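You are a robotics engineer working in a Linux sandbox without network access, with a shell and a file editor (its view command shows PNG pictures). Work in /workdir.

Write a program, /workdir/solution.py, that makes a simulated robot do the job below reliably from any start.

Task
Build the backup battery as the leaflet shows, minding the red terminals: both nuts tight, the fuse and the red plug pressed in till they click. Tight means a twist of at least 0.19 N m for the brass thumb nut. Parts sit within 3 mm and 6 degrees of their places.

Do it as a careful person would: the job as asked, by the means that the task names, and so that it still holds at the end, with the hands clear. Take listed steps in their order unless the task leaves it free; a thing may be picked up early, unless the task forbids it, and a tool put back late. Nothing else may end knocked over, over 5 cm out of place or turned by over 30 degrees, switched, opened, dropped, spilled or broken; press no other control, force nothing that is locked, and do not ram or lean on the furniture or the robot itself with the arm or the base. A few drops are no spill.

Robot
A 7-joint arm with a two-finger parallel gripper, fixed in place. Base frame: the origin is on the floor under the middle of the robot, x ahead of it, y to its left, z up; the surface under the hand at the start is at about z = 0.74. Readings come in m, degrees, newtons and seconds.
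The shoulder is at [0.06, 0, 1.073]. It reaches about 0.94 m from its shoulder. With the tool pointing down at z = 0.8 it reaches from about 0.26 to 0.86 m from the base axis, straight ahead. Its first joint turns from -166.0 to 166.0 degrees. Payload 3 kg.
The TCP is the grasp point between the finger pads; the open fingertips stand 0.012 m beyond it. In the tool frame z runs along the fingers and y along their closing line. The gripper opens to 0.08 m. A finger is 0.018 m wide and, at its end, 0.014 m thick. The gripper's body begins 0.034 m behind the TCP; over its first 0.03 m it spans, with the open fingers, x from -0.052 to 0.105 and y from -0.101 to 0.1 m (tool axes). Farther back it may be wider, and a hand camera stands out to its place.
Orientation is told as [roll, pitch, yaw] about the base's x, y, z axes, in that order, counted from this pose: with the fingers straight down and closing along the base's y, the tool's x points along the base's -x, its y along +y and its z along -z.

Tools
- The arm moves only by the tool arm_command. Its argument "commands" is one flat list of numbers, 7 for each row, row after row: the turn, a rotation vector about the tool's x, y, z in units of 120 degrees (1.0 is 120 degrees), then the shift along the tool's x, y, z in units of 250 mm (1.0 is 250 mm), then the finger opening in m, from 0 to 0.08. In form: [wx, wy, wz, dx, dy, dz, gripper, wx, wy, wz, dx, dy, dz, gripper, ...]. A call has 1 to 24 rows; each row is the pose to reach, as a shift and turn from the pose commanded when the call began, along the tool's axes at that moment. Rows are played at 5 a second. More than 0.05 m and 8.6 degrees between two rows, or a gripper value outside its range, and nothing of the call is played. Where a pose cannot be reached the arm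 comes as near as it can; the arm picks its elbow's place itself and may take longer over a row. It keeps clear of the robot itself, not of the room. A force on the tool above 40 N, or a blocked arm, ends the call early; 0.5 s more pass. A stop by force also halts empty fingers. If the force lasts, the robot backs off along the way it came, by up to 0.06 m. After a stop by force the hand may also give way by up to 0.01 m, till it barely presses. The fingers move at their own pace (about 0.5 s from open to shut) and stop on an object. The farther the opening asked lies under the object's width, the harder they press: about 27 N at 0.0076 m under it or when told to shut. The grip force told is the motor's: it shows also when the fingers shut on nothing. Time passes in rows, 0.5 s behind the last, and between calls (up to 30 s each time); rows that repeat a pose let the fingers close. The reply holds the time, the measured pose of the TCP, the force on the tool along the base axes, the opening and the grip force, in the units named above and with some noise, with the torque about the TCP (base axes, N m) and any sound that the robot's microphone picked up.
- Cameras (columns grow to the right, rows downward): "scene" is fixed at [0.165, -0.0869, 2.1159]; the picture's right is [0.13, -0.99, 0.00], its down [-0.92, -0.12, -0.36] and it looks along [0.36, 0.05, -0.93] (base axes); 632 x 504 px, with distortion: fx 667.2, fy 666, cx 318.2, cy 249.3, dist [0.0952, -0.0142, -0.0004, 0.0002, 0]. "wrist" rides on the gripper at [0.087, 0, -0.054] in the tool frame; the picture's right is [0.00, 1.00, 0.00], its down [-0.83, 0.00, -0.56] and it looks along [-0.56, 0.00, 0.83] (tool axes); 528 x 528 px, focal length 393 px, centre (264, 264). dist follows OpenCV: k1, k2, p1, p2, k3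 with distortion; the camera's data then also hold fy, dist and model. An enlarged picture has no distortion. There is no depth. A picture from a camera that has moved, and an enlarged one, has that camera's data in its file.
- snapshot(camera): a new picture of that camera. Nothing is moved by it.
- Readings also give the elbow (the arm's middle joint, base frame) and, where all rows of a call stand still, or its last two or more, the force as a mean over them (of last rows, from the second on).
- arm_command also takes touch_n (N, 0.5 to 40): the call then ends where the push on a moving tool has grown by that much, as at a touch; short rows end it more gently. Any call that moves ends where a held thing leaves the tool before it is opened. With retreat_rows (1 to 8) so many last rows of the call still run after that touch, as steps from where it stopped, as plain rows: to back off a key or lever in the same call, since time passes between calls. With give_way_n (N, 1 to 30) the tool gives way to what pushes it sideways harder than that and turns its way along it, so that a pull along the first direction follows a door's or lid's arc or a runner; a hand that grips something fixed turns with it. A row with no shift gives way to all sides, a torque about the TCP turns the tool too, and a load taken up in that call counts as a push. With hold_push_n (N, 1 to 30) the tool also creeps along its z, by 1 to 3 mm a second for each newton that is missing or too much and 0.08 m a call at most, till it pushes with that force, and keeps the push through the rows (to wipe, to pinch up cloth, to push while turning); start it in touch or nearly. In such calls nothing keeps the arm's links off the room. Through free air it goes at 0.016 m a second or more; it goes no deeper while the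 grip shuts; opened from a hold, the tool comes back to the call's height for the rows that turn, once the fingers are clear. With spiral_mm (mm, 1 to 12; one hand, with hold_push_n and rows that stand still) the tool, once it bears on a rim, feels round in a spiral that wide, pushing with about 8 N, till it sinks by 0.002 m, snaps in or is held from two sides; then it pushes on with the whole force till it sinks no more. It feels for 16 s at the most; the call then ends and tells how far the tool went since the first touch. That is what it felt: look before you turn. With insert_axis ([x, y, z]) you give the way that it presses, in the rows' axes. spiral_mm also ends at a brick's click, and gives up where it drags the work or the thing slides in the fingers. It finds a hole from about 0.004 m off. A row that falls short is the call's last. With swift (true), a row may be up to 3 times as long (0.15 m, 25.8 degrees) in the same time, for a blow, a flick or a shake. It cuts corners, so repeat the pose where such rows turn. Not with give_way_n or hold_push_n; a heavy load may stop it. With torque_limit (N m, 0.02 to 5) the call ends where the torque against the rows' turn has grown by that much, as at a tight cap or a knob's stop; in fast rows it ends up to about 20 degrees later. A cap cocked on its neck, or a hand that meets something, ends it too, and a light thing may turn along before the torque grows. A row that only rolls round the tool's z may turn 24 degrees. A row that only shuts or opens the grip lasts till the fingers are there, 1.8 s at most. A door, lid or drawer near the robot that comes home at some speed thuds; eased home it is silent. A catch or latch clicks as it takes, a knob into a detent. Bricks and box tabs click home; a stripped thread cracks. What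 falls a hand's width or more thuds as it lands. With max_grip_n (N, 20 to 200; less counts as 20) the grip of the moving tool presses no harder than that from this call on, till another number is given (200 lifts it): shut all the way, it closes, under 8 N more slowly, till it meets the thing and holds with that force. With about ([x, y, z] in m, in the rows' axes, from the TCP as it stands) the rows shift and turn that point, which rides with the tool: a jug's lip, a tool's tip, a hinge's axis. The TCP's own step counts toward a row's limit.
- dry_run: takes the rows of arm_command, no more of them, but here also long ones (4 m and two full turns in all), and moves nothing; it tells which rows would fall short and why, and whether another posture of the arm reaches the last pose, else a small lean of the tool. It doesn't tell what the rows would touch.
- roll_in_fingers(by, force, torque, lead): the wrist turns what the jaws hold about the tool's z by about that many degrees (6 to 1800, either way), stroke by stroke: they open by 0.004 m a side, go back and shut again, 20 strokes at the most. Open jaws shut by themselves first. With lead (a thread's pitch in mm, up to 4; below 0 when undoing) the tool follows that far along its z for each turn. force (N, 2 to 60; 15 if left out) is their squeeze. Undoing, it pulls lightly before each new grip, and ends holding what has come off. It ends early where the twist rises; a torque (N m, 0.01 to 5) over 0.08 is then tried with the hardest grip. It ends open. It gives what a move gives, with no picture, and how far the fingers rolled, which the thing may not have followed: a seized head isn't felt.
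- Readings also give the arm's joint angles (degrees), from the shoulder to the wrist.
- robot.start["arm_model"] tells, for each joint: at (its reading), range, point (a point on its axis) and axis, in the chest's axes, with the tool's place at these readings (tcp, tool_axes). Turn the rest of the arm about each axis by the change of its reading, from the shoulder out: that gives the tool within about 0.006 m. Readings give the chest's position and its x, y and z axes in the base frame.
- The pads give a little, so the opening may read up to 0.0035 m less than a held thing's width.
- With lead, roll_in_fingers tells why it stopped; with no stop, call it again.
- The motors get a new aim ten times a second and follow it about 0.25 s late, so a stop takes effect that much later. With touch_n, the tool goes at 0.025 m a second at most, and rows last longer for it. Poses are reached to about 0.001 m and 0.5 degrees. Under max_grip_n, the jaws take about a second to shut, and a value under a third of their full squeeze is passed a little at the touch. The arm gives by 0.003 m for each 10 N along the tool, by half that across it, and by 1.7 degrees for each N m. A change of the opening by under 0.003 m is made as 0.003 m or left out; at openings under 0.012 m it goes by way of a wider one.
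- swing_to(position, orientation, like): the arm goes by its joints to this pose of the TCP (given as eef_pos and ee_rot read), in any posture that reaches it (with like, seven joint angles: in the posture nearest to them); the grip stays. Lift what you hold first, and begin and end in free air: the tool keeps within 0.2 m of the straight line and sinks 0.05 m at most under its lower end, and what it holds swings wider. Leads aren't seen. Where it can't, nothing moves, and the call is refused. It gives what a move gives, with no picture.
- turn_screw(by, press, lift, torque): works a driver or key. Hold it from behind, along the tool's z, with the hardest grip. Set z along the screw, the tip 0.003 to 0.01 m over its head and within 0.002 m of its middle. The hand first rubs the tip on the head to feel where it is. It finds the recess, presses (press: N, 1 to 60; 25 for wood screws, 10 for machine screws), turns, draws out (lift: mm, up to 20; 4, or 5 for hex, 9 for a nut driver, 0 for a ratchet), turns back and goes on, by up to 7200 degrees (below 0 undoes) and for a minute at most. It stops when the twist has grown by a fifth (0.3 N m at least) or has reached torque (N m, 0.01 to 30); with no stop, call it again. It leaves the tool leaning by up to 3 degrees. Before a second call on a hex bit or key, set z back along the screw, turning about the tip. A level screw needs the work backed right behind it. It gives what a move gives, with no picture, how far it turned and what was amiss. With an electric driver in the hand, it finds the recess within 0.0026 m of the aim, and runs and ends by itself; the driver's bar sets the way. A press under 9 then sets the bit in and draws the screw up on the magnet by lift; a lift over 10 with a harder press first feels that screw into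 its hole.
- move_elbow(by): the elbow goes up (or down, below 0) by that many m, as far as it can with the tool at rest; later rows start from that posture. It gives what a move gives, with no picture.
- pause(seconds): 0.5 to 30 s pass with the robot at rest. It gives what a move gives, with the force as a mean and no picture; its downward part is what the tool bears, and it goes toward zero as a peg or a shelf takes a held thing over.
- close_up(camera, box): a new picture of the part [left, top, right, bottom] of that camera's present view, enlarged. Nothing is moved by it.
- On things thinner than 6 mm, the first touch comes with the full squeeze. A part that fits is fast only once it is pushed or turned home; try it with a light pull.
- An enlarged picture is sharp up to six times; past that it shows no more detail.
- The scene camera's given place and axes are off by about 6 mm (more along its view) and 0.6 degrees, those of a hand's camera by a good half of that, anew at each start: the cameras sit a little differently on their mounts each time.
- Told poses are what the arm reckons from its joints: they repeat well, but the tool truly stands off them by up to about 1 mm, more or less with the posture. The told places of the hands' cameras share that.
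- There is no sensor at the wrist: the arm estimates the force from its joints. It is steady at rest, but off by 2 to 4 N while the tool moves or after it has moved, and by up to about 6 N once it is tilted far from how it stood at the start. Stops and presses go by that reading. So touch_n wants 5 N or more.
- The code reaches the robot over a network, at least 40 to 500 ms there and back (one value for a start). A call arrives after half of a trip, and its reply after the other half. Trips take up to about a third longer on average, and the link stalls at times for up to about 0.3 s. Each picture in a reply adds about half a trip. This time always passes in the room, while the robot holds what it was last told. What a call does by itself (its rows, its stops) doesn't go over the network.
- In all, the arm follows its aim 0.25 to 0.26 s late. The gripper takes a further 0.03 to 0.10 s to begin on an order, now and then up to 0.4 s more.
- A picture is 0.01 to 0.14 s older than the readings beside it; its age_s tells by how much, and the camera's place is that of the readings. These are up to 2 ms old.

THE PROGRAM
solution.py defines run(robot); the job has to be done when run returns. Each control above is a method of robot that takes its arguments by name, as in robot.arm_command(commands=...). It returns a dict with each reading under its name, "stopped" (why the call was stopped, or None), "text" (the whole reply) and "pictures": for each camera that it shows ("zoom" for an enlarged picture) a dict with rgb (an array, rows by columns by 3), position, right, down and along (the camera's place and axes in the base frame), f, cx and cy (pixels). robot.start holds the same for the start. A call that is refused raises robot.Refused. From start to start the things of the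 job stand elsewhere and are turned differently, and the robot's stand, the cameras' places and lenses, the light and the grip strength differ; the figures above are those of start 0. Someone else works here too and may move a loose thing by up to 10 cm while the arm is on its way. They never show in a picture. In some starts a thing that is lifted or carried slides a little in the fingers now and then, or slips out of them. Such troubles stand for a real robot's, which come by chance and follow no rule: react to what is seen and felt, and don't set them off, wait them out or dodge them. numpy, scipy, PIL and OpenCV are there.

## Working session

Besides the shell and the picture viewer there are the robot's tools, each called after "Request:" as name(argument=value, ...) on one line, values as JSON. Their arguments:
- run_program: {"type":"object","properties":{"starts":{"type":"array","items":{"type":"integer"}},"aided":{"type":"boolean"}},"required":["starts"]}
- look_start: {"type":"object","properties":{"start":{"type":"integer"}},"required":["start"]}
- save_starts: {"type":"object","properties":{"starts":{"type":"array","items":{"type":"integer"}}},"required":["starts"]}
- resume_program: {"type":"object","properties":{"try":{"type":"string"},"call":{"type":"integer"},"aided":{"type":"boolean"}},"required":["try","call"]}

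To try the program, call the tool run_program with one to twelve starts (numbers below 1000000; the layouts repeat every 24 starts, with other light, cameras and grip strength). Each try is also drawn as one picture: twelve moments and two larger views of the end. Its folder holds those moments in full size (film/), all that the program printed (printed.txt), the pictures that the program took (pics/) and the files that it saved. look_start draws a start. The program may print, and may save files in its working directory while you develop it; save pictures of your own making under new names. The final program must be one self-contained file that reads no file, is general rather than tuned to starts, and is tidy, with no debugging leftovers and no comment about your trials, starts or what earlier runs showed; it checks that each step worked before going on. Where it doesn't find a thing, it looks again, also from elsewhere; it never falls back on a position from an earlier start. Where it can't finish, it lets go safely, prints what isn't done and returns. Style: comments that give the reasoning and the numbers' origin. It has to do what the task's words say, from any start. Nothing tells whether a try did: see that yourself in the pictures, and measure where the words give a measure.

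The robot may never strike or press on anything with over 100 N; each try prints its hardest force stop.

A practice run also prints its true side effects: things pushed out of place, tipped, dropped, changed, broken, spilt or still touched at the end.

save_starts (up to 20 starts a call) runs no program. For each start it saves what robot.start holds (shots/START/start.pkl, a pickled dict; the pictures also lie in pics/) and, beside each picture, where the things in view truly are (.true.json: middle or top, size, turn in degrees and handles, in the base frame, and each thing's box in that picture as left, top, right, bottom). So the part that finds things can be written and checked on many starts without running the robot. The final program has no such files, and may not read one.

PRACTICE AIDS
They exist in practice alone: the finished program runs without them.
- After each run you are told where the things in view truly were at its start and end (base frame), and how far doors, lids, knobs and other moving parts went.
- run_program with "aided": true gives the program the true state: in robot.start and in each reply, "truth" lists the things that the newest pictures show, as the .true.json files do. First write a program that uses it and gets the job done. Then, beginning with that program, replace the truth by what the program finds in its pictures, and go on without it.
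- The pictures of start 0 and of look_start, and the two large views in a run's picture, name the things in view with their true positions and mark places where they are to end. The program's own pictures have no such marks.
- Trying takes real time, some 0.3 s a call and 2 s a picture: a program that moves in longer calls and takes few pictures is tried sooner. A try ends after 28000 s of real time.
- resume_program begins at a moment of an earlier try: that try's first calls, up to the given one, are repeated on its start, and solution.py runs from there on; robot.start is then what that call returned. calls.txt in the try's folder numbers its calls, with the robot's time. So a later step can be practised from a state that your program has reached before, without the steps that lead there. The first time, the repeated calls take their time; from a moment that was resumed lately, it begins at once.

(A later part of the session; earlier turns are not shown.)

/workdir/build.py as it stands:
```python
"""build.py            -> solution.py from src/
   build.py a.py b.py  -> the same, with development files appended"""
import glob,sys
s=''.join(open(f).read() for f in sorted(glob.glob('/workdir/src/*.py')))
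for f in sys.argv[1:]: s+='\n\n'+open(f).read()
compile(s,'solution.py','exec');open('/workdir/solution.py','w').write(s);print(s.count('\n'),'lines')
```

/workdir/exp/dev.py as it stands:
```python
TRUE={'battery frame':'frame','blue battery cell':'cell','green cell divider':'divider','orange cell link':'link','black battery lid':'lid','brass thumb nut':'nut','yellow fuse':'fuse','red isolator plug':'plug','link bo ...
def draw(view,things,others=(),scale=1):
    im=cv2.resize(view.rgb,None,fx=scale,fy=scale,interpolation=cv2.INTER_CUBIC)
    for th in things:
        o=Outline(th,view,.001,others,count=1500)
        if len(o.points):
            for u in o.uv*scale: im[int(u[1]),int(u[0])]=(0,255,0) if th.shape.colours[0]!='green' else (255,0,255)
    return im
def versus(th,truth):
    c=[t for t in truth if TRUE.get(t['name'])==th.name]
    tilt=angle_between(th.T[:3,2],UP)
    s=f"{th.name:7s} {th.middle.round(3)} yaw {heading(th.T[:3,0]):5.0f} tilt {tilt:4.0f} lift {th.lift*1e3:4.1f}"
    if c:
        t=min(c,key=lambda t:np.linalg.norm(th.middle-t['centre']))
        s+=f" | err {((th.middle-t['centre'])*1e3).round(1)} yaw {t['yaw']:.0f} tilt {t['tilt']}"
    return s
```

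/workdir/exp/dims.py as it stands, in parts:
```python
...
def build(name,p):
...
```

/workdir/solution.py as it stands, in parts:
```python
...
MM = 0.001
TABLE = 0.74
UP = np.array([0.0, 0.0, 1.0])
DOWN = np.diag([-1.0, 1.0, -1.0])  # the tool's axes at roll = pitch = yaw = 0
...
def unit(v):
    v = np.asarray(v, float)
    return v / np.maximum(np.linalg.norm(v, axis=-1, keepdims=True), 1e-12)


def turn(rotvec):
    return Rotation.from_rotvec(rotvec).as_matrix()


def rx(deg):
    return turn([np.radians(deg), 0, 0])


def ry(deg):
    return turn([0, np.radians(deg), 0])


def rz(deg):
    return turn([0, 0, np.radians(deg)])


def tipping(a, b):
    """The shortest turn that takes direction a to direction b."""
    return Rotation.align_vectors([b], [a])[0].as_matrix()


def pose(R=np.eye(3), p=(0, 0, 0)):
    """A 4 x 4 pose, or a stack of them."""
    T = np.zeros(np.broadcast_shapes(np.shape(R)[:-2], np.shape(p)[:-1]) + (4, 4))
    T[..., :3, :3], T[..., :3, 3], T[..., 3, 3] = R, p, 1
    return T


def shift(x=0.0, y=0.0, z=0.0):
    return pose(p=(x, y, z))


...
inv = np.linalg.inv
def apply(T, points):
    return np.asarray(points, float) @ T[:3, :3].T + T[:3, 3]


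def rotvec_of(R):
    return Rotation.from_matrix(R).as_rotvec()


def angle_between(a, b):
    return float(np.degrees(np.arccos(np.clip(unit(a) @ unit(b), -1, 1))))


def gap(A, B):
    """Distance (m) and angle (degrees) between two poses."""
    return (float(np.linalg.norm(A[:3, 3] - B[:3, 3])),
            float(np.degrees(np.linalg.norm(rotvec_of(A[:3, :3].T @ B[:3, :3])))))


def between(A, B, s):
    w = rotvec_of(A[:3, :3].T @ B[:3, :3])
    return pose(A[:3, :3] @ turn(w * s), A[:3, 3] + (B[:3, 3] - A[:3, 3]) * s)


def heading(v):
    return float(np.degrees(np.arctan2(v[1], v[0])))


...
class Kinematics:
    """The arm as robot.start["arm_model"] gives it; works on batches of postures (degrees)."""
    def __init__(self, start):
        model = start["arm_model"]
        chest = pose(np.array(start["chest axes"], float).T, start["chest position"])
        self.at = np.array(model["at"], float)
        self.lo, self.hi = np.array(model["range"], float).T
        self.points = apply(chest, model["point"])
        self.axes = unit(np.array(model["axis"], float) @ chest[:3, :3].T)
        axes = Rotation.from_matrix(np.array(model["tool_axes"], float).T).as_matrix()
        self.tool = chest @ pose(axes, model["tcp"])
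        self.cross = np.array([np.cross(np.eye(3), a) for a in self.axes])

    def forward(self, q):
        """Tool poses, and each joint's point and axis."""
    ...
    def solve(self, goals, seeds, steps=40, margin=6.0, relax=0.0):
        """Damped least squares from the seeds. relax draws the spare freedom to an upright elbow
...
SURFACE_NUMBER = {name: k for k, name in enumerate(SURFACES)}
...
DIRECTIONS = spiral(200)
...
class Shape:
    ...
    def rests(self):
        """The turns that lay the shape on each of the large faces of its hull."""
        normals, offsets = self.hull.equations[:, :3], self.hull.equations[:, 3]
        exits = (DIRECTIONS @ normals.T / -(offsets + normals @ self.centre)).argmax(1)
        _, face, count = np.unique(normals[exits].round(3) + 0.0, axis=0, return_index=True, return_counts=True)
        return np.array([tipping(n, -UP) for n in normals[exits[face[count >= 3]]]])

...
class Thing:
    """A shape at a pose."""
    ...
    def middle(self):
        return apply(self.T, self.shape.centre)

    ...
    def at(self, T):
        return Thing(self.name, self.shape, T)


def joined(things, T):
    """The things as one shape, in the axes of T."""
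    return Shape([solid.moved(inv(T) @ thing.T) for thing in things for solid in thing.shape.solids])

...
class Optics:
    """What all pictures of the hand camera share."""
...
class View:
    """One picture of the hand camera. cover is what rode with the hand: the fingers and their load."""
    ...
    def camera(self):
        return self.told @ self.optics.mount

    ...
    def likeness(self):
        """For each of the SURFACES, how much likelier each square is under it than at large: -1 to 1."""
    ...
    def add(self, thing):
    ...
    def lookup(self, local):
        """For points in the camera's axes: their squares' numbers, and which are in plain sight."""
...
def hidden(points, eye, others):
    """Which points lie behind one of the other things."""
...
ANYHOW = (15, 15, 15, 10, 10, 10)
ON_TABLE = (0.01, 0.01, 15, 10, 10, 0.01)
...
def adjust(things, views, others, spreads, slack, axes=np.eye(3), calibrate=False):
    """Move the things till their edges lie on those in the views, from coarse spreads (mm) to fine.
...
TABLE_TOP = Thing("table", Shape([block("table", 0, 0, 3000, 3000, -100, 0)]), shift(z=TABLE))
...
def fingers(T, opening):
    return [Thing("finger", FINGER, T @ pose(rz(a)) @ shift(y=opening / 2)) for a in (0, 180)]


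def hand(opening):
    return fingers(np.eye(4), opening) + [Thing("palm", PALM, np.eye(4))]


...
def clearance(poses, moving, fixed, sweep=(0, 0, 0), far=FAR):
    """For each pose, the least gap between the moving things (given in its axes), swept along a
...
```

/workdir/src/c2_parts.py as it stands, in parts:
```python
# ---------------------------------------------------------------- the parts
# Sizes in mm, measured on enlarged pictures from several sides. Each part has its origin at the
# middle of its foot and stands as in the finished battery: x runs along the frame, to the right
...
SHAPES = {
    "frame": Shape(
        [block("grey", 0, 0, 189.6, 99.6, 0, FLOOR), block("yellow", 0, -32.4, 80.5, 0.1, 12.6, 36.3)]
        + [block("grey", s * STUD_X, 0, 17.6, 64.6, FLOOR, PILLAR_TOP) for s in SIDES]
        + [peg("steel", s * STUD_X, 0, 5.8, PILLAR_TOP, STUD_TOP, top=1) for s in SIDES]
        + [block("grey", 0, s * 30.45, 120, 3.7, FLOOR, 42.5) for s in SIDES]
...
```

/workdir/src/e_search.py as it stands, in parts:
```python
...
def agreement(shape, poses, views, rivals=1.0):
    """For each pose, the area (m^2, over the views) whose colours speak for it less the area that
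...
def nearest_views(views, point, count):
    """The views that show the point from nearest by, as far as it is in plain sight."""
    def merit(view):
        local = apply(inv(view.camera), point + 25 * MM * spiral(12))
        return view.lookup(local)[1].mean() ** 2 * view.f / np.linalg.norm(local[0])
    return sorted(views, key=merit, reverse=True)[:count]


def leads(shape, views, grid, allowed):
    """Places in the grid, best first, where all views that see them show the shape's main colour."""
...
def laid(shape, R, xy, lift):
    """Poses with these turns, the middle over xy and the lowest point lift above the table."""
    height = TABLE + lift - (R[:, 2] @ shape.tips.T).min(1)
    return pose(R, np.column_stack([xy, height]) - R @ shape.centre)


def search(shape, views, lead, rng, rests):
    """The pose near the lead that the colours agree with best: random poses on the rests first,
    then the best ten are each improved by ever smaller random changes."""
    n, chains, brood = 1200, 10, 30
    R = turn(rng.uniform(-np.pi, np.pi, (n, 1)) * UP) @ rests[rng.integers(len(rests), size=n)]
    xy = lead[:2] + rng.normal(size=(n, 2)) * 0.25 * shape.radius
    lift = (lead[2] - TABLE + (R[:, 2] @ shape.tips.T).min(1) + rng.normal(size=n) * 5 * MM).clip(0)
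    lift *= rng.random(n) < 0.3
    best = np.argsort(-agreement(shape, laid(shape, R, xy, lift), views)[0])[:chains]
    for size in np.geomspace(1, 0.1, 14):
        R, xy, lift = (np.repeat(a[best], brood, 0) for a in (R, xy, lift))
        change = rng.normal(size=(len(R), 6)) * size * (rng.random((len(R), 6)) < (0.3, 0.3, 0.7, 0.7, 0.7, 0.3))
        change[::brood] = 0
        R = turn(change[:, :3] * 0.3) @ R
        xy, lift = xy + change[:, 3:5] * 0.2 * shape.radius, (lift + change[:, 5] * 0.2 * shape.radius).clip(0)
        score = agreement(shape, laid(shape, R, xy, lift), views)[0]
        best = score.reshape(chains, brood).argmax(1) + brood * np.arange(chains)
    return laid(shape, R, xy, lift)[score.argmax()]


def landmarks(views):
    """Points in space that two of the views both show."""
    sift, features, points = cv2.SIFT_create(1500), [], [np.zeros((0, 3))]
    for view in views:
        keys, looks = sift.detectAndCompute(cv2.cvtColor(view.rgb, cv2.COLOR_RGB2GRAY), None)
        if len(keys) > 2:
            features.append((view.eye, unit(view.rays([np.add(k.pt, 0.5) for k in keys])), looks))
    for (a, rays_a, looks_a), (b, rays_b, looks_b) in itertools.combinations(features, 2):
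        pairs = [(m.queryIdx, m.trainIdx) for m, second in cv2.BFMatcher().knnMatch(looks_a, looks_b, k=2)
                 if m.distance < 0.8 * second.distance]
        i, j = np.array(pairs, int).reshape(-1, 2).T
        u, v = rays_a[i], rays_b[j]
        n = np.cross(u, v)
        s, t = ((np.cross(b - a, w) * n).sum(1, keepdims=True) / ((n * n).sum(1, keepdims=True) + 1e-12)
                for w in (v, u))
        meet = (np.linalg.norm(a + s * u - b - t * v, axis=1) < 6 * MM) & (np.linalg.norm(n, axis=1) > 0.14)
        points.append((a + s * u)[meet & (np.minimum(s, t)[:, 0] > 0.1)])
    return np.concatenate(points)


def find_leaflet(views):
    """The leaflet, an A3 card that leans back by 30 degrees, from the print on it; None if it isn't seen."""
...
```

Request:
run_program(starts=[0])

```text
start 0: the program ran to its end; ended at 127 s after 131 calls; force stops 0; side effects: none; picture: runs/009_start0/film.png
truly, at the start (base frame, m): battery frame middle [0.643, -0.114, 0.821], turned -88.0 degrees; blue battery cell middle [0.621, 0.326, 0.79], turned -75.0 degrees; blue battery cell middle [0.581, 0.108, 0.79], turned 83.0 degrees; blue battery cell middle [0.762, 0.168, 0.79], turned -168.0 degrees; blue battery cell middle [0.578, 0.268, 0.79], turned 90.0 degrees; green cell divider middle [0.669, 0.164, 0.796], turned -85.0 degrees; orange cell link middle [0.48, -0.413, 0.753], turned -170.0 degrees; green cell divider middle [0.673, 0.121, 0.796], turned -85.0 degrees; orange cell link middle [0.74, -0.192, 0.753], turned -6.0 degrees; green cell divider middle [0.676, 0.084, 0.796], turned -85.0 degrees; orange cell link middle [0.756, -0.143, 0.753], turned -152.0 degrees; black battery lid middle [0.878, -0.243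, 0.764], turned -4.0 degrees; brass thumb nut middle [0.59, 0.016, 0.748], turned -86.0 degrees; brass thumb nut middle [0.556, -0.122, 0.748], turned -64.0 degrees; yellow fuse middle [0.641, 0.019, 0.744], turned -65.0 degrees; red isolator plug middle [0.461, -0.355, 0.749], turned 105.0 degrees
truly, at the end (base frame, m): battery frame middle [0.643, -0.114, 0.821], turned -88.0 degrees; blue battery cell middle [0.621, 0.326, 0.79], turned -75.0 degrees; blue battery cell middle [0.581, 0.108, 0.79], turned 83.0 degrees; blue battery cell middle [0.762, 0.168, 0.79], turned -168.0 degrees; blue battery cell middle [0.578, 0.268, 0.79], turned 90.0 degrees; green cell divider middle [0.669, 0.164, 0.796], turned -85.0 degrees; orange cell link middle [0.48, -0.413, 0.753], turned -170.0 degrees; green cell divider middle [0.673, 0.121, 0.796], turned -85.0 degrees; orange cell link middle [0.74, -0.192, 0.753], turned -6.0 degrees; green cell divider middle [0.676, 0.084, 0.796], turned -85.0 degrees; orange cell link middle [0.756, -0.143, 0.753], turned -152.0 degrees; black battery lid middle [0.878, -0.243, 0.764], turned -4.0 degrees; brass thumb nut middle [0.59, 0.016, 0.748], turned -86.0 degrees; brass thumb nut middle [0.556, -0.122, 0.748], turned -64.0 degrees; yellow fuse middle [0.641, 0.019, 0.744], turned -65.0 degrees; red isolator plug middle [0.461, -0.355, 0.749], turned 105.0 degrees
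```

```bash
cd /workdir; cat tmp/log.txt
```

```text
swing [ 0.5  -0.9  -0.5   0.27 -0.07  0.  ]
5mm mean [-0.06  0.27 -0.05  0.21 -0.06  0.  ] sd [0.33 0.16 0.19 0.04 0.06 0.  ] t 11.9
[[-0.55  0.44  0.26  0.19 -0.12  0.  ]
 [-0.59  0.17 -0.05  0.22  0.01  0.  ]
 [ 0.21 -0.06 -0.24  0.19 -0.12  0.  ]
 [ 0.23  0.34  0.13  0.19 -0.12  0.  ]
 [-0.18  0.49 -0.05  0.22  0.01  0.  ]
 [ 0.32  0.22 -0.29  0.19 -0.12  0.  ]
 [-0.06  0.12  0.16  0.27 -0.07  0.  ]
 [ 0.13  0.32 -0.32  0.14 -0.04  0.  ]
 [ 0.29  0.22 -0.01  0.22  0.01  0.  ]
 [-0.36  0.4  -0.07  0.27 -0.07  0.  ]]
5mm rot mean [ 0.1   0.25  0.1  -0.05  0.01  0.01] sd [0.26 0.23 0.22 0.13 0.19 0.12] t 20.8
5mm rot hold mean [-0.01  0.28 -0.21 -0.   -0.03 -0.01] sd [0.27 0.14 0.19 0.12 0.12 0.17] t 33.6
20mm rot mean [-0.21  0.03 -0.29 -0.02 -0.03 -0.06] sd [0.39 0.4  0.34 0.12 0.16 0.14] t 42.3
down8 touch mean [-0.02  0.27 -0.46  0.01 -0.05 -0.08] sd [0.17 0.25 0.21 0.15 0.1  0.12] t 61.2
[[ 0.15  0.51 -0.07 -0.14 -0.19 -0.14]
 [-0.22  0.5  -0.69  0.24 -0.05  0.1 ]
 [-0.29  0.25 -0.35  0.25  0.   -0.06]
 [-0.1   0.43 -0.66  0.09 -0.06 -0.01]
 [ 0.02 -0.14 -0.2   0.15 -0.06  0.02]
 [-0.18  0.32 -0.74 -0.07  0.17 -0.13]
 [ 0.04 -0.18 -0.43 -0.04 -0.11 -0.29]
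 [ 0.01  0.61 -0.34 -0.07 -0.21 -0.28]
 [ 0.21  0.11 -0.6  -0.07 -0.06 -0.05]
 [ 0.18  0.32 -0.48 -0.23  0.02  0.01]]
down8 mean [ 0.13  0.32 -0.51  0.03 -0.03 -0.09] sd [0.32 0.22 0.22 0.14 0.16 0.15] t 78.9
same mean [-0.26  0.56 -0.58  0.04 -0.07  0.1 ] sd [0.1  0.1  0.38 0.02 0.03 0.  ] t 88.2
[[-0.2   0.6  -1.    0.05 -0.09  0.1 ]
 [-0.3   0.7  -1.    0.05 -0.09  0.1 ]
 [-0.4   0.4  -0.1   0.    0.    0.1 ]
 [-0.1   0.6  -0.2   0.05 -0.09  0.1 ]
 [-0.3   0.5  -0.6   0.05 -0.09  0.1 ]]
descend mean [ 0.17  0.81 -0.63  0.03 -0.06  0.1 ] sd [0.25 0.2  0.34 0.02 0.04 0.  ] t 98.7
[[-0.2   0.5  -0.6   0.05 -0.09  0.1 ]
 [-0.2   0.4  -0.7   0.    0.    0.1 ]
 [ 0.1   0.7  -0.3   0.05 -0.09  0.1 ]
 [ 0.1   0.8  -0.3   0.05 -0.09  0.1 ]
 [-0.1   0.7  -0.7   0.    0.    0.1 ]
 [ 0.1   0.8  -1.2   0.05 -0.09  0.1 ]
 [ 0.2   1.   -0.9   0.    0.    0.1 ]
 [ 0.5   1.   -1.    0.05 -0.09  0.1 ]
 [ 0.2   0.9  -0.2   0.05 -0.09  0.1 ]
 [ 0.4   1.1  -1.    0.    0.    0.1 ]
 [ 0.6   1.   -0.6   0.05 -0.09  0.1 ]
 [ 0.4   0.8  -0.1   0.05 -0.09  0.1 ]]
swing [-0.2   0.1   0.3   0.01 -0.22  0.1 ]
 after mean [-0.29  0.18  0.29  0.04 -0.07  0.1 ] sd [0.16 0.17 0.32 0.02 0.03 0.  ] t 105.6
swing [ 0.1   0.   -0.1   0.09 -0.03  0.1 ]
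 after mean [ 0.08  0.05  0.13  0.07 -0.11  0.01] sd [0.1  0.22 0.2  0.01 0.03 0.  ] t 112.6
swing [-0.1  -0.5  -0.4   0.22 -0.02  0.12]
 after mean [-0.11 -0.11 -0.05  0.28 -0.18  0.05] sd [0.26 0.32 0.26 0.02 0.04 0.01] t 119.8
swing [ 0.3   0.8   0.6  -0.13 -0.04 -0.03]
 after mean [-0.    0.11  0.07 -0.07  0.08 -0.03] sd [0.19 0.21 0.44 0.02 0.04 0.  ] t 126.8
```

```bash
cd /workdir
cat > src/g_arm.py <<'EOF'


# ---------------------------------------------------------------- moving the arm

class Setback(Exception):
    """Something went amiss that a new look and a new try may mend."""


class Arm:
    GUARD = 10  # N: clear of the 2 to 6 N by which the force is misjudged in motion

    def __init__(self, robot):
        self.robot, self.state, self.kin = robot, robot.start, Kinematics(robot.start)
        self.aim, self.asked = self.T, self.opening  # the pose and the opening last commanded
        self.tip = np.zeros(3)  # the point, in the tool's axes, whose place matters most

    @property
    def T(self):
        return pose(Rotation.from_euler("xyz", self.state["ee_rot"], degrees=True).as_matrix() @ DOWN,
                    self.state["eef_pos"])

    @property
    def q(self):
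        return np.array(self.state["joint angles"], float)

    @property
    def opening(self):
        return float(self.state["opening"])

    def call(self, control, aim=None, **arguments):
        """Work one of the robot's controls. Tells whether it ran through without a stop."""
        try:
            self.state = getattr(self.robot, control)(**arguments)
        except self.robot.Refused as refusal:
            raise Setback(f"{control} was refused: {refusal}") from None
        self.aim = self.T if aim is None or self.state["stopped"] else aim
        return not self.state["stopped"]

    def play(self, origin, poses, **options):
        """One row for each pose; origin stands for the pose last commanded."""
        for first in range(0, len(poses), 24):
            local = inv(origin) @ np.array(poses[first:first + 24])
            rows = np.column_stack([np.degrees(rotvec_of(local[:, :3, :3])) / 120, local[:, :3, 3] / 0.25,
                                    np.full(len(local), self.asked)])
            origin = origin @ local[-1]
            if not self.call("arm_command", origin, commands=rows.ravel().tolist(), **options):
                return False
        return True

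    def move(self, *goals, step=0.03, **options):
        """Straight from goal to goal, at step (m) a row. The arm stays up to 1 mm off its aim, partly
        by chance and partly for good, so each move takes out 0.6 of what the last one left at the tip."""
        distance, angle = gap(self.aim, self.T)
        origin = self.T
        if distance < 3 * MM and angle < 0.6:
            origin = shift(*0.6 * (apply(self.T, self.tip) - apply(self.aim, self.tip))) @ self.aim
        poses = [origin]
        for goal in goals:
            start = poses[-1]
            distance, angle = gap(start, goal)
            n = int(max(distance / step, angle / 7)) + 1
            poses += [between(start, goal, (k + 1) / n) for k in range(n)]
        return self.play(origin, poses[1:], **options)

    def feel(self, *goals, force=GUARD):
        """Like move, but slowly, and ending at a touch."""
        return self.move(*goals, step=0.01, touch_n=force)

    def swing(self, T, q):
        return self.call("swing_to", T, position=T[:3, 3].tolist(), like=q.tolist(),
                         orientation=Rotation.from_matrix(T[:3, :3] @ DOWN).as_euler("xyz", degrees=True).tolist())

    def set_jaws(self, opening):
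        self.asked = float(np.clip(opening, 0, 0.08))
        self.play(self.aim, [self.aim] * 3)
EOF
python3 - <<'EOF'
s=open('src/e_search.py').read()
a=s.index('def search(');b=s.index('def landmarks(')
s=s[:a]+'''def search(shape, views, lead, rng, rests):
    """Poses near the lead that the colours agree with, best first: random poses on the rests to begin
    with, then the best ten, of as many rests as may be, are each improved by ever smaller changes."""
    n, chains, brood = 1500, 10, 30
    rest = rng.integers(len(rests), size=n)
    R = turn(rng.uniform(-np.pi, np.pi, (n, 1)) * UP) @ rests[rest]
    xy = lead[:2] + rng.normal(size=(n, 2)) * 0.25 * shape.radius
    lift = (lead[2] - TABLE + (R[:, 2] @ shape.tips.T).min(1) + rng.normal(size=n) * 5 * MM).clip(0)
    lift *= rng.random(n) < 0.3
    order = np.argsort(-agreement(shape, laid(shape, R, xy, lift), views)[0])[:150]
    repeats = np.tril(rest[order] == rest[order, None]).sum(1)
    best = order[np.argsort(repeats, kind="stable")[:chains]]
    for size in np.geomspace(1, 0.1, 14):
        R, xy, lift = (np.repeat(a[best], brood, 0) for a in (R, xy, lift))
        change = rng.normal(size=(len(R), 6)) * size * (rng.random((len(R), 6)) < (0.3, 0.3, 0.7, 0.7, 0.7, 0.3))
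        change[::brood] = 0
        R = turn(change[:, :3] * 0.3) @ R
        xy, lift = xy + change[:, 3:5] * 0.2 * shape.radius, (lift + change[:, 5] * 0.2 * shape.radius).clip(0)
        score = agreement(shape, laid(shape, R, xy, lift), views)[0]
        best = score.reshape(chains, brood).argmax(1) + brood * np.arange(chains)
    return laid(shape, R, xy, lift)[best[np.argsort(-score[best])]]


def rested(thing, rests):
    """The pose of the thing put flat on the table on the nearest of its rests, and the turn that takes."""
    up = rests[(rests[:, 2] @ thing.T[2, :3]).argmax(), 2]
    R = tipping(thing.T[:3, :3] @ up, UP) @ thing.T[:3, :3]
    return laid(thing.shape, R[None], thing.middle[None, :2], 0)[0], angle_between(up, thing.T[2, :3])


def settle(thing, views, others, rests, spreads):
    """Fit the thing's edges, freely and, if that may be so, as lying flat on the table.
    Returns the share of its edges that were found."""
    free = adjust([thing], views, others, spreads, ANYHOW)[0]
    T, tilt = rested(thing, rests)
    if tilt < 25 and thing.lift < 5 * MM:
        flat = thing.at(T)
        found = adjust([flat], views, [o for o in others if o is not thing], spreads[-3:], ON_TABLE)[0]
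        if found > 0.93 * free:
            thing.T = flat.T
            return found
    return free


def white_of(views):
    """The table top fills most of the pictures and is their brightest wide surface."""
    pixels = np.concatenate([view.rgb[::4, ::4].reshape(-1, 3) for view in views]).astype(np.float32)
    low, high = np.percentile(pixels[:, 1], (65, 95))
    return np.median(pixels[(pixels[:, 1] >= low) & (pixels[:, 1] <= high)], 0)


def table_margin(views, places):
    """How far inside the table's outline each of a grid of places lies."""
    votes = np.zeros(places.shape[:2])
    for view in views:
        square, seen = view.lookup(apply(inv(view.camera), places))
        bare = view.likeness[[SURFACE_NUMBER["table"], SURFACE_NUMBER["shadow"]]].max(0).ravel()[square] > -0.1
        votes += seen * np.where(bare, 1, -1)
    regions = ndimage.label(ndimage.binary_opening(votes > 0, iterations=2))[0]
    top = regions == np.bincount(regions[regions > 0]).argmax()
    sides = ConvexHull(places[top][:, :2]).equations
    return -(places[..., :2] @ sides[:, :2].T + sides[:, 2]).max(-1)


'''+s[b:]
open('src/e_search.py','w').write(s)
EOF
cat >> src/c2_parts.py <<'EOF'
RACK_SLOTS = [shift(40 * MM * k, 0, 6 * MM) for k in (-1, 0, 1)]

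# The ways that things may lie: the frame and the aids are never upset; a part lies on one of
# the large faces of its hull, or stands.
STANDING = np.eye(3)[None]
RESTS = dict.fromkeys(("frame", "holder", "rack", "rail", "stand"), STANDING)
RESTS.update({name: np.concatenate([STANDING, shape.rests]) for name, shape in SHAPES.items() if name not in RESTS})
RESTS["nut"] = np.array([np.eye(3), rx(180), rx(90)])
EOF
cat > src/h_bench.py <<'EOF'


# ---------------------------------------------------------------- what stands where

class Bench:
    """The things on the table, kept up to date from the hand camera, and the ways between them."""

    def __init__(self, arm):
        self.arm, self.optics, self.rng = arm, Optics(), np.random.default_rng(0)
        self.things = []  # all but the held one
        self.built = []  # those of them that make up the battery so far, the frame first
        self.held = self.in_hand = None
        pictures = arm.robot.start["pictures"]
        self.lens = View(pictures["wrist"], self.optics)
        self.camera = inv(arm.T) @ self.lens.told
        # The fixed camera is aimed at the work, so it tells in which direction to look.
        eye, along = (np.array(pictures["scene"][key], float) for key in ("position", "along"))
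        self.ahead = pose(rz(heading(eye + along * (TABLE - eye[2]) / along[2])))
        self.places = apply(self.ahead, np.stack(np.meshgrid(
            np.arange(0.15, 1.1, 0.007), np.arange(-0.7, 0.7, 0.007), [TABLE], indexing="ij"), -1)[:, :, 0])
        self.margin = None  # how far inside the table's edge the places lie

    def named(self, name):
        return [thing for thing in self.things if thing.name == name]

    def obstacles(self, *ignored):
        return [TABLE_TOP] + [thing for thing in self.things if thing not in ignored]

    def carried(self):
        return hand(self.arm.opening) + ([self.held.at(self.in_hand)] if self.held else [])

    # ---- getting about

    def loft(self, T, q, floor):
        """The way up from T till nothing hangs lower than floor over the table: straight up as far as
        the arm reaches, then drawn in toward the robot. Returns two poses and the last one's posture."""
        rise = max(0, TABLE + floor - min(apply(T, thing.corners)[:, 2].min() for thing in self.carried()))
        straight = pose(p=np.linspace(rise, 0, 12)[:, None] * UP) @ T
        drawn = pose(p=rise * UP - np.arange(0, 0.3, 0.02)[:, None] * unit(T[:3, 3] * (1, 1, 0))) @ T
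        first = straight[self.arm.kin.solve(straight, q)[1].argmax()]
        postures, reached = self.arm.kin.solve(drawn, q, relax=0.2)
        return first, drawn[reached.argmax()], postures[reached.argmax()]

    def clear_between(self, *poses):
        poses = np.array(poses)
        return clearance(poses[:-1], self.carried(), self.obstacles(), np.diff(poses[:, :3, 3], axis=0)).min() > 0

    def travel(self, T, q):
        """Up, across by the joints, and down to T: as low as leaves 25 mm of room all the way."""
        arm = self.arm
        distance, angle = gap(arm.T, T)
        if distance < 0.06 and angle < 15 and np.abs(arm.q - q).max() < 40 and self.clear_between(arm.T, T):
            return self.go(T)
        for floor, detour in ((0.13, 0), (0.19, 0), (0.25, 0), (0.25, 0.1), (0.3, 0.15)):
            (a0, a1, qa), (b0, b1, qb) = self.loft(arm.T, arm.q, floor), self.loft(T, q, floor)
            stops = [(b1, qb)]
            if detour:
                half = arm.kin.forward((qa + qb) / 2)[0][0]
                half[:3, 3] = unit(half[:3, 3] * (1, 1, 0)) * (0.62 - detour) + UP * max(a1[2, 3], b1[2, 3])
                postures, reached = arm.kin.solve(half, (qa + qb) / 2)
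                stops = [(half, postures[0])] * int(reached[0]) + stops
            corners = [qa] + [posture for _, posture in stops]
            way = arm.kin.forward(np.concatenate([np.linspace(*leg, 30) for leg in itertools.pairwise(corners)]))[0]
            if clearance(way, self.carried(), self.obstacles()).min() < 25 * MM or not self.clear_between(b1, b0, T):
                continue
            if gap(arm.T, a1)[0] > 5 * MM:
                self.go(a0, a1)
            try:
                for stop in stops:
                    if not arm.swing(*stop):
                        raise Setback(arm.state["stopped"])
            except Setback:
                self.check_hold()
                continue
            return self.go(b0, T)
        raise Setback("no free way")

    def go(self, *goals):
        done = self.arm.move(*goals)
        self.check_hold()
        if not done:
            raise Setback(f"stopped on the way: {self.arm.state['stopped']}")

    def check_hold(self):
        """Shut fingers that have closed up have lost their part."""
        if self.held and self.arm.opening < 0.3 * self.held.shape.size.min():
            raise Setback(f"the {self.held.name} has slipped out")

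    # ---- taking pictures

    def look(self, *details, wide=True):
        """A picture from where the hand is, and enlarged ones round each of the sets of points."""
        T, robot, side = self.arm.T, self.arm.robot, self.lens.size[0]
        cover = fingers(T, self.arm.opening) + ([self.held.at(T @ self.in_hand)] if self.held else [])
        pictures = [robot.snapshot(camera="wrist")["pictures"]["wrist"]] if wide else []
        for points in details:
            uv = self.lens.pixels(apply(inv(T @ self.camera @ self.optics.mount), points)).clip(0, side)
            size = np.clip(np.ptp(uv, axis=0).max() * 1.1 + 30, side / 5, side)
            corner = np.clip((uv.min(0) + uv.max(0) - size) / 2, 0, side - size)
            if size < 0.8 * side or not pictures:
                box = np.r_[corner, corner + size].clip(0, side).tolist()
                pictures.append(robot.close_up(camera="wrist", box=box)["pictures"]["zoom"])
        return [View(picture, self.optics, cover) for picture in pictures]

    def vantage(self, point, distance, views=(), lowest=0.0):
        """Go where the camera has the point in plain sight, from another side than the views had."""
        R = np.array([rz(yaw) @ ry(lean) @ DOWN for yaw in range(0, 360, 20) for lean in (-12, 4, 20)] * 2)
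        sight = self.camera[:3, :3] @ unit((0, -0.15, 1))  # above the picture's middle, clear of the fingers
        ranges = np.repeat((distance, distance + 0.07), len(R) // 2)
        eyes = point - R @ sight * ranges[:, None]
        poses = pose(R, eyes - R @ self.camera[:3, 3])
        q, usable = self.arm.kin.postures(poses)
        usable &= (clearance(poses, self.carried(), self.obstacles()) > 28 * MM) & (poses[:, 2, 3] > TABLE + lowest)
        if not usable.any():
            raise Setback("no place to look from")
        others = [thing for thing in self.things if np.linalg.norm(thing.middle - point) > 15 * MM]
        cost = np.abs(q - self.arm.q).max(1) / 200 + 10 * ranges + 1000 * ~usable
        for k in np.nonzero(usable)[0]:
            cost[k] += 4 * hidden(point + 12 * MM * DIRECTIONS[:100:8], eyes[k], others).mean()
            cost[k] -= min([angle_between(eyes[k] - point, view.eye - point) for view in views] + [50]) / 25
        self.travel(poses[cost.argmin()], q[cost.argmin()])

    def sweep(self):
        """Pictures of the whole working area, on two arcs well above the leaflet's top (1 m)."""
        views = []
        for radius, height, lean, order in ((0.5, 1.17, 14, 1), (0.68, 1.14, 8, -1)):
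            for azimuth in range(-40, 41, 20)[::order]:
                T = self.ahead @ pose(rz(azimuth)) @ pose(ry(lean) @ DOWN, (radius, 0, height))
                q, reached = self.arm.kin.postures(T)
                if reached[0]:
                    self.travel(T, q[0])
                    views += self.look()
        return views

    # ---- finding things

    def paint(self, views, *ignored):
        for view in views:
            view.paint(thing for thing in self.things if thing not in ignored)

    def locate(self, thing, views, lead, rests, guesses=(), spreads=(3, 2, 1.2)):
        """Give the thing the best pose near the lead. Returns how well the colours (-1 to 1) and the
        edges (0 to 1) bear that out. The views have to be painted without it."""
        poses = list(guesses)
        for T in search(thing.shape, views, lead, self.rng, rests):
            if len(poses) < 4 and all(gap(T, other)[1] > 40 for other in poses):
                poses.append(T)
        others, results = [other for other in self.things if other is not thing], []
        for T in poses:
            trial = thing.at(T)
            edges = settle(trial, views, others, rests, spreads)
            score, area = (a[0] for a in agreement(thing.shape, trial.T[None], views))
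            results.append((edges * score, score / (area + 1e-9), edges, trial.T))
        _, colours, edges, thing.T = max(results, key=lambda result: result[0])
        return colours, edges

    def seek(self, thing, views, rests, top=0.06):
        """Look for the thing anywhere on the table, up to top over it. The views have to be painted."""
        grid = self.places[:, :, None] + np.arange(0.007, top, 0.014)[:, None] * UP
        finds = []
        for lead in leads(thing.shape, views, grid, self.margin > 0.02)[:4]:
            thing.views = nearest_views(views, lead, 4)
            colours, edges = self.locate(thing, thing.views, lead, rests)
            if colours > 0.2 and edges > 0.25:
                finds.append((colours * edges, thing.T, thing.views))
                if colours > 0.5 and edges > 0.38:
                    break
        if finds:
            _, thing.T, thing.views = max(finds, key=lambda find: find[0])
            for view in views:
                view.add(thing)
        return bool(finds)

    def gather(self, views, *names):
        for name in names:
            thing = Thing(name, SHAPES[name], np.eye(4))
            if self.seek(thing, views, RESTS[name]):
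                self.things.append(thing)

    def survey(self):
        """Find everything. Large things come first, so that their pixels can't pass for small ones."""
        views = self.sweep()
        self.optics.white = white_of(views)
        self.things = [find_leaflet(views)]
        self.paint(views)
        self.margin = table_margin(views, self.places)
        self.gather(views, "frame", *["cell"] * 4)
        self.built = self.named("frame")
        views += self.calibrate(views)
        self.things[0] = find_leaflet(views) or self.things[0]
        self.paint(views)
        # The dividers hide each other and their rack, so all four are looked for as one.
        pieces = [Thing("rack", SHAPES["rack"], np.eye(4))] + [Thing("divider", SHAPES["divider"], T) for T in RACK_SLOTS]
        whole = Thing("rack", joined(pieces, np.eye(4)), np.eye(4))
        if self.seek(whole, views, STANDING):
            for piece in pieces:
                piece.T, piece.views = whole.T @ piece.T, list(whole.views)
            self.things += pieces
        self.gather(views, "lid", "fuse", "plug", *["link"] * 3, "stand", "rail", "holder", "nut", "nut")

    def calibrate(self, views):
        """Fit the camera's mount: only with the right one does the frame stand still from all sides."""
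        frame, close = self.built[0], []
        for _ in range(5):
            self.vantage(frame.middle, 0.3, close, lowest=0.22)
            close += self.look()
        marks = [frame] + self.named("cell")
        for thing in marks:
            thing.T = rested(thing, RESTS[thing.name])[0]
        adjust(marks, close + views, self.things, (4, 2.5, 1.5, 1, 0.7), ON_TABLE, calibrate=True)
        frame.views = close
        return close
EOF
cat > exp/devrun.py <<'EOF'
import os,pickle,time,sys,traceback
exec(open('/workdir/exp/dev.py').read())
np.set_printoptions(precision=3,suppress=True,linewidth=170)
START=os.getcwd().split('start')[-1]
LOG=open('log.txt','w')
def log(*a): print(*a,file=LOG,flush=True)
EOF
cat > tmp/x.py <<'EOF'
def run(robot):
    b=Bench(Arm(robot));allv=[];look=b.look
    def l(*a,**k):
        v=look(*a,**k);allv.extend(v);return v
    b.look=l;t=time.time()
    try: b.survey()
    except Exception: log(traceback.format_exc())
    log('time',time.time()-t,b.arm.state['t'],'mount',np.degrees(rotvec_of(b.optics.mount[:3,:3])),b.optics.mount[:3,3]*1e3)
    for th in b.things[1:]:
        b.paint(th.views,th);s,a=agreement(th.shape,th.T[None],th.views)
        log(f'{s[0]/a[0]:.2f} {adjust([th],th.views,b.things,(1.2,),(1e-6,)*6)[0]:.2f}',versus(th,robot.start['truth']))
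    pickle.dump(([(dict(rgb=v.rgb,position=v.told[:3,3],right=v.told[:3,0],down=v.told[:3,1],along=v.told[:3,2],f=v.f,cx=v.middle[0],cy=v.middle[1]),[c.T for c in v.cover]) for v in allv],robot.start),open(f'/workdir/tmp/sv_{START}.pkl','wb'))
EOF
python3 build.py exp/devrun.py tmp/x.py
```

```text
1236 lines
```

Request:
run_program(starts=[0,3], aided=true)

```text
start 0: the program ran to its end; ended at 55 s after 45 calls; force stops 0; side effects: none; picture: runs/010_start0/film.png
truly, at the start (base frame, m): battery frame middle [0.643, -0.114, 0.821], turned -88.0 degrees; blue battery cell middle [0.621, 0.326, 0.79], turned -75.0 degrees; blue battery cell middle [0.581, 0.108, 0.79], turned 83.0 degrees; blue battery cell middle [0.762, 0.168, 0.79], turned -168.0 degrees; blue battery cell middle [0.578, 0.268, 0.79], turned 90.0 degrees; green cell divider middle [0.669, 0.164, 0.796], turned -85.0 degrees; orange cell link middle [0.48, -0.413, 0.753], turned -170.0 degrees; green cell divider middle [0.673, 0.121, 0.796], turned -85.0 degrees; orange cell link middle [0.74, -0.192, 0.753], turned -6.0 degrees; green cell divider middle [0.676, 0.084, 0.796], turned -85.0 degrees; orange cell link middle [0.756, -0.143, 0.753], turned -152.0 degrees; black battery lid middle [0.878, -0.243, 0.764], turned -4.0 degrees; brass thumb nut middle [0.59, 0.016, 0.748], turned -86.0 degrees; brass thumb nut middle [0.556, -0.122, 0.748], turned -64.0 degrees; yellow fuse middle [0.641, 0.019, 0.744], turned -65.0 degrees; red isolator plug middle [0.461, -0.355, 0.749], turned 105.0 degrees
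truly, at the end (base frame, m): battery frame middle [0.643, -0.114, 0.821], turned -88.0 degrees; blue battery cell middle [0.621, 0.326, 0.79], turned -75.0 degrees; blue battery cell middle [0.581, 0.108, 0.79], turned 83.0 degrees; blue battery cell middle [0.762, 0.168, 0.79], turned -168.0 degrees; blue battery cell middle [0.578, 0.268, 0.79], turned 90.0 degrees; green cell divider middle [0.669, 0.164, 0.796], turned -85.0 degrees; orange cell link middle [0.48, -0.413, 0.753], turned -170.0 degrees; green cell divider middle [0.673, 0.121, 0.796], turned -85.0 degrees; orange cell link middle [0.74, -0.192, 0.753], turned -6.0 degrees; green cell divider middle [0.676, 0.084, 0.796], turned -85.0 degrees; orange cell link middle [0.756, -0.143, 0.753], turned -152.0 degrees; black battery lid middle [0.878, -0.243, 0.764], turned -4.0 degrees; brass thumb nut middle [0.556, -0.122, 0.748], turned -64.0 degrees; yellow fuse middle [0.641, 0.019, 0.744], turned -65.0 degrees; red isolator plug middle [0.461, -0.355, 0.749], turned 105.0 degrees; lid rest middle [0.715, -0.325, 0.756], turned -90.0 degrees

start 3: the program ran to its end; ended at 3 s after 2 calls; force stops 0; side effects: none; picture: runs/010_start3/film.png
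truly, at the start (base frame, m): battery frame middle [0.548, 0.4, 0.821], turned -40.0 degrees; blue battery cell middle [0.688, 0.493, 0.79], turned -111.0 degrees; blue battery cell middle [0.266, 0.459, 0.79], turned 124.0 degrees; blue battery cell middle [0.409, 0.352, 0.79], turned 14.0 degrees; blue battery cell middle [0.359, 0.431, 0.79], turned 44.0 degrees; green cell divider middle [0.381, 0.598, 0.796], turned -40.0 degrees; orange cell link middle [0.485, 0.321, 0.753], turned 22.0 degrees; green cell divider middle [0.414, 0.571, 0.796], turned -40.0 degrees; orange cell link middle [0.614, 0.564, 0.753], turned -25.0 degrees; green cell divider middle [0.442, 0.547, 0.796], turned -40.0 degrees; orange cell link middle [0.513, 0.176, 0.753], turned 110.0 degrees; black battery lid middle [0.807, 0.28, 0.78], turned 125.0 degrees; brass thumb nut middle [0.703, 0.131, 0.748], turned 165.0 degrees; brass thumb nut middle [0.736, 0.543, 0.748], turned 147.0 degrees; yellow fuse middle [0.632, 0.448, 0.744], turned 63.0 degrees; red isolator plug middle [0.44, 0.181, 0.749], turned 129.0 degrees
truly, at the end (base frame, m): battery frame middle [0.548, 0.4, 0.821], turned -40.0 degrees; blue battery cell middle [0.688, 0.493, 0.79], turned -111.0 degrees; blue battery cell middle [0.266, 0.459, 0.79], turned 124.0 degrees; blue battery cell middle [0.409, 0.352, 0.79], turned 14.0 degrees; blue battery cell middle [0.359, 0.431, 0.79], turned 44.0 degrees; green cell divider middle [0.381, 0.598, 0.796], turned -40.0 degrees; orange cell link middle [0.485, 0.321, 0.753], turned 22.0 degrees; green cell divider middle [0.414, 0.571, 0.796], turned -40.0 degrees; orange cell link middle [0.614, 0.564, 0.753], turned -25.0 degrees; green cell divider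 middle [0.442, 0.547, 0.796], turned -40.0 degrees; orange cell link middle [0.513, 0.176, 0.753], turned 110.0 degrees; black battery lid middle [0.807, 0.28, 0.78], turned 125.0 degrees; brass thumb nut middle [0.703, 0.131, 0.748], turned 165.0 degrees; brass thumb nut middle [0.736, 0.543, 0.748], turned 147.0 degrees; yellow fuse middle [0.632, 0.448, 0.744], turned 63.0 degrees; red isolator plug middle [0.44, 0.181, 0.749], turned 129.0 degrees
```

```bash
cd /workdir; cat runs/010*/log.txt
```

```text
time 47.2122905254364 54.6 mount [-0.203  0.268  0.121] [-2.597  0.694  1.967]
0.85 0.71 frame   [ 0.643 -0.114  0.822] yaw   -88 tilt    0 lift -0.0 | err [-0.1  0.1  0.5] yaw -88 tilt 0
0.85 0.67 cell    [0.762 0.169 0.79 ] yaw  -168 tilt    0 lift -0.0 | err [0.5 0.8 0.5] yaw -168 tilt 0
0.82 0.71 cell    [0.578 0.269 0.79 ] yaw    90 tilt    0 lift -0.0 | err [-0.1  0.8  0.5] yaw 90 tilt 0
0.77 0.66 cell    [0.621 0.326 0.79 ] yaw   -75 tilt    0 lift -0.0 | err [ 0.3 -0.   0.5] yaw -75 tilt 0
0.78 0.70 cell    [0.581 0.108 0.791] yaw    83 tilt    0 lift -0.0 | err [ 0.1 -0.1  0.5] yaw 83 tilt 0
0.74 0.66 rack    [0.672 0.123 0.755] yaw   -85 tilt    0 lift -0.0
0.83 0.44 divider [0.669 0.162 0.796] yaw   -85 tilt    0 lift  6.0 | err [-0.2 -1.6 -0. ] yaw -85 tilt 1
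0.88 0.40 divider [0.672 0.123 0.796] yaw   -85 tilt    0 lift  6.0 | err [-0.5  1.6 -0. ] yaw -85 tilt 1
0.80 0.37 divider [0.676 0.083 0.796] yaw   -85 tilt    0 lift  6.0 | err [ 0.1 -1.2  0. ] yaw -85 tilt 1
0.89 0.73 lid     [ 0.877 -0.243  0.764] yaw    -4 tilt   28 lift -0.0 | err [-0.7  0.5  0.4] yaw -4 tilt 28
0.88 0.75 fuse    [0.64  0.019 0.745] yaw   138 tilt   90 lift  0.0 | err [-0.5  0.2  0.5] yaw -65 tilt 90
0.95 0.67 plug    [ 0.461 -0.355  0.749] yaw   105 tilt  108 lift -0.0 | err [-0.1  0.2 -0.3] yaw 105 tilt 108
0.84 0.69 link    [ 0.756 -0.143  0.753] yaw    28 tilt    0 lift -0.0 | err [ 0.   0.1 -0. ] yaw -152 tilt 0
0.78 0.65 link    [ 0.48  -0.413  0.753] yaw    10 tilt    0 lift -0.0 | err [-0.2  0.4 -0. ] yaw -170 tilt 0
0.96 0.72 stand   [ 0.715 -0.325  0.756] yaw    90 tilt    0 lift -0.0
0.92 0.82 rail    [ 0.58  -0.259  0.747] yaw    -0 tilt    0 lift -0.0
0.94 0.82 holder  [ 0.615 -0.369  0.748] yaw   -90 tilt    0 lift -0.0
0.76 0.79 nut     [ 0.556 -0.121  0.748] yaw    23 tilt    0 lift -0.0 | err [-0.5  0.7  0.5] yaw -64 tilt 0
0.69 0.81 nut     [0.59  0.017 0.748] yaw  -111 tilt    0 lift -0.0 | err [0.2 0.7 0.5] yaw -86 tilt 0
Traceback (most recent call last):
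  File "solution.py", line 1230, in run
    try: b.survey()
         ~~~~~~~~^^
  File "solution.py", line 1184, in survey
    views = self.sweep()
  File "solution.py", line 1133, in sweep
    self.travel(T, q[0])
    ~~~~~~~~~~~^^^^^^^^^
  File "solution.py", line 1077, in travel
    return self.go(b0, T)
           ~~~~~~~^^^^^^^
  File "solution.py", line 1081, in go
    done = self.arm.move(*goals)
  File "solution.py", line 990, in move
    return self.play(origin, poses[1:], **options)
           ~~~~~~~~~^^^^^^^^^^^^^^^^^^^^^^^^^^^^^^
  File "solution.py", line 973, in play
    if not self.call("arm_command", origin, commands=rows.ravel().tolist(), **options):
           ~~~~~~~~~^^^^^^^^^^^^^^^^^^^^^^^^^^^^^^^^^^^^^^^^^^^^^^^^^^^^^^^^^^^^^^^^^^
  File "solution.py", line 962, in call
    raise Setback(f"{control} was refused: {refusal}") from None
<run_path>.Setback: arm_command was refused: 0.0801 is not a number from 0 to 0.08

time 1.5355634689331055 2.9 mount [0. 0. 0.] [0. 0. 0.]
```

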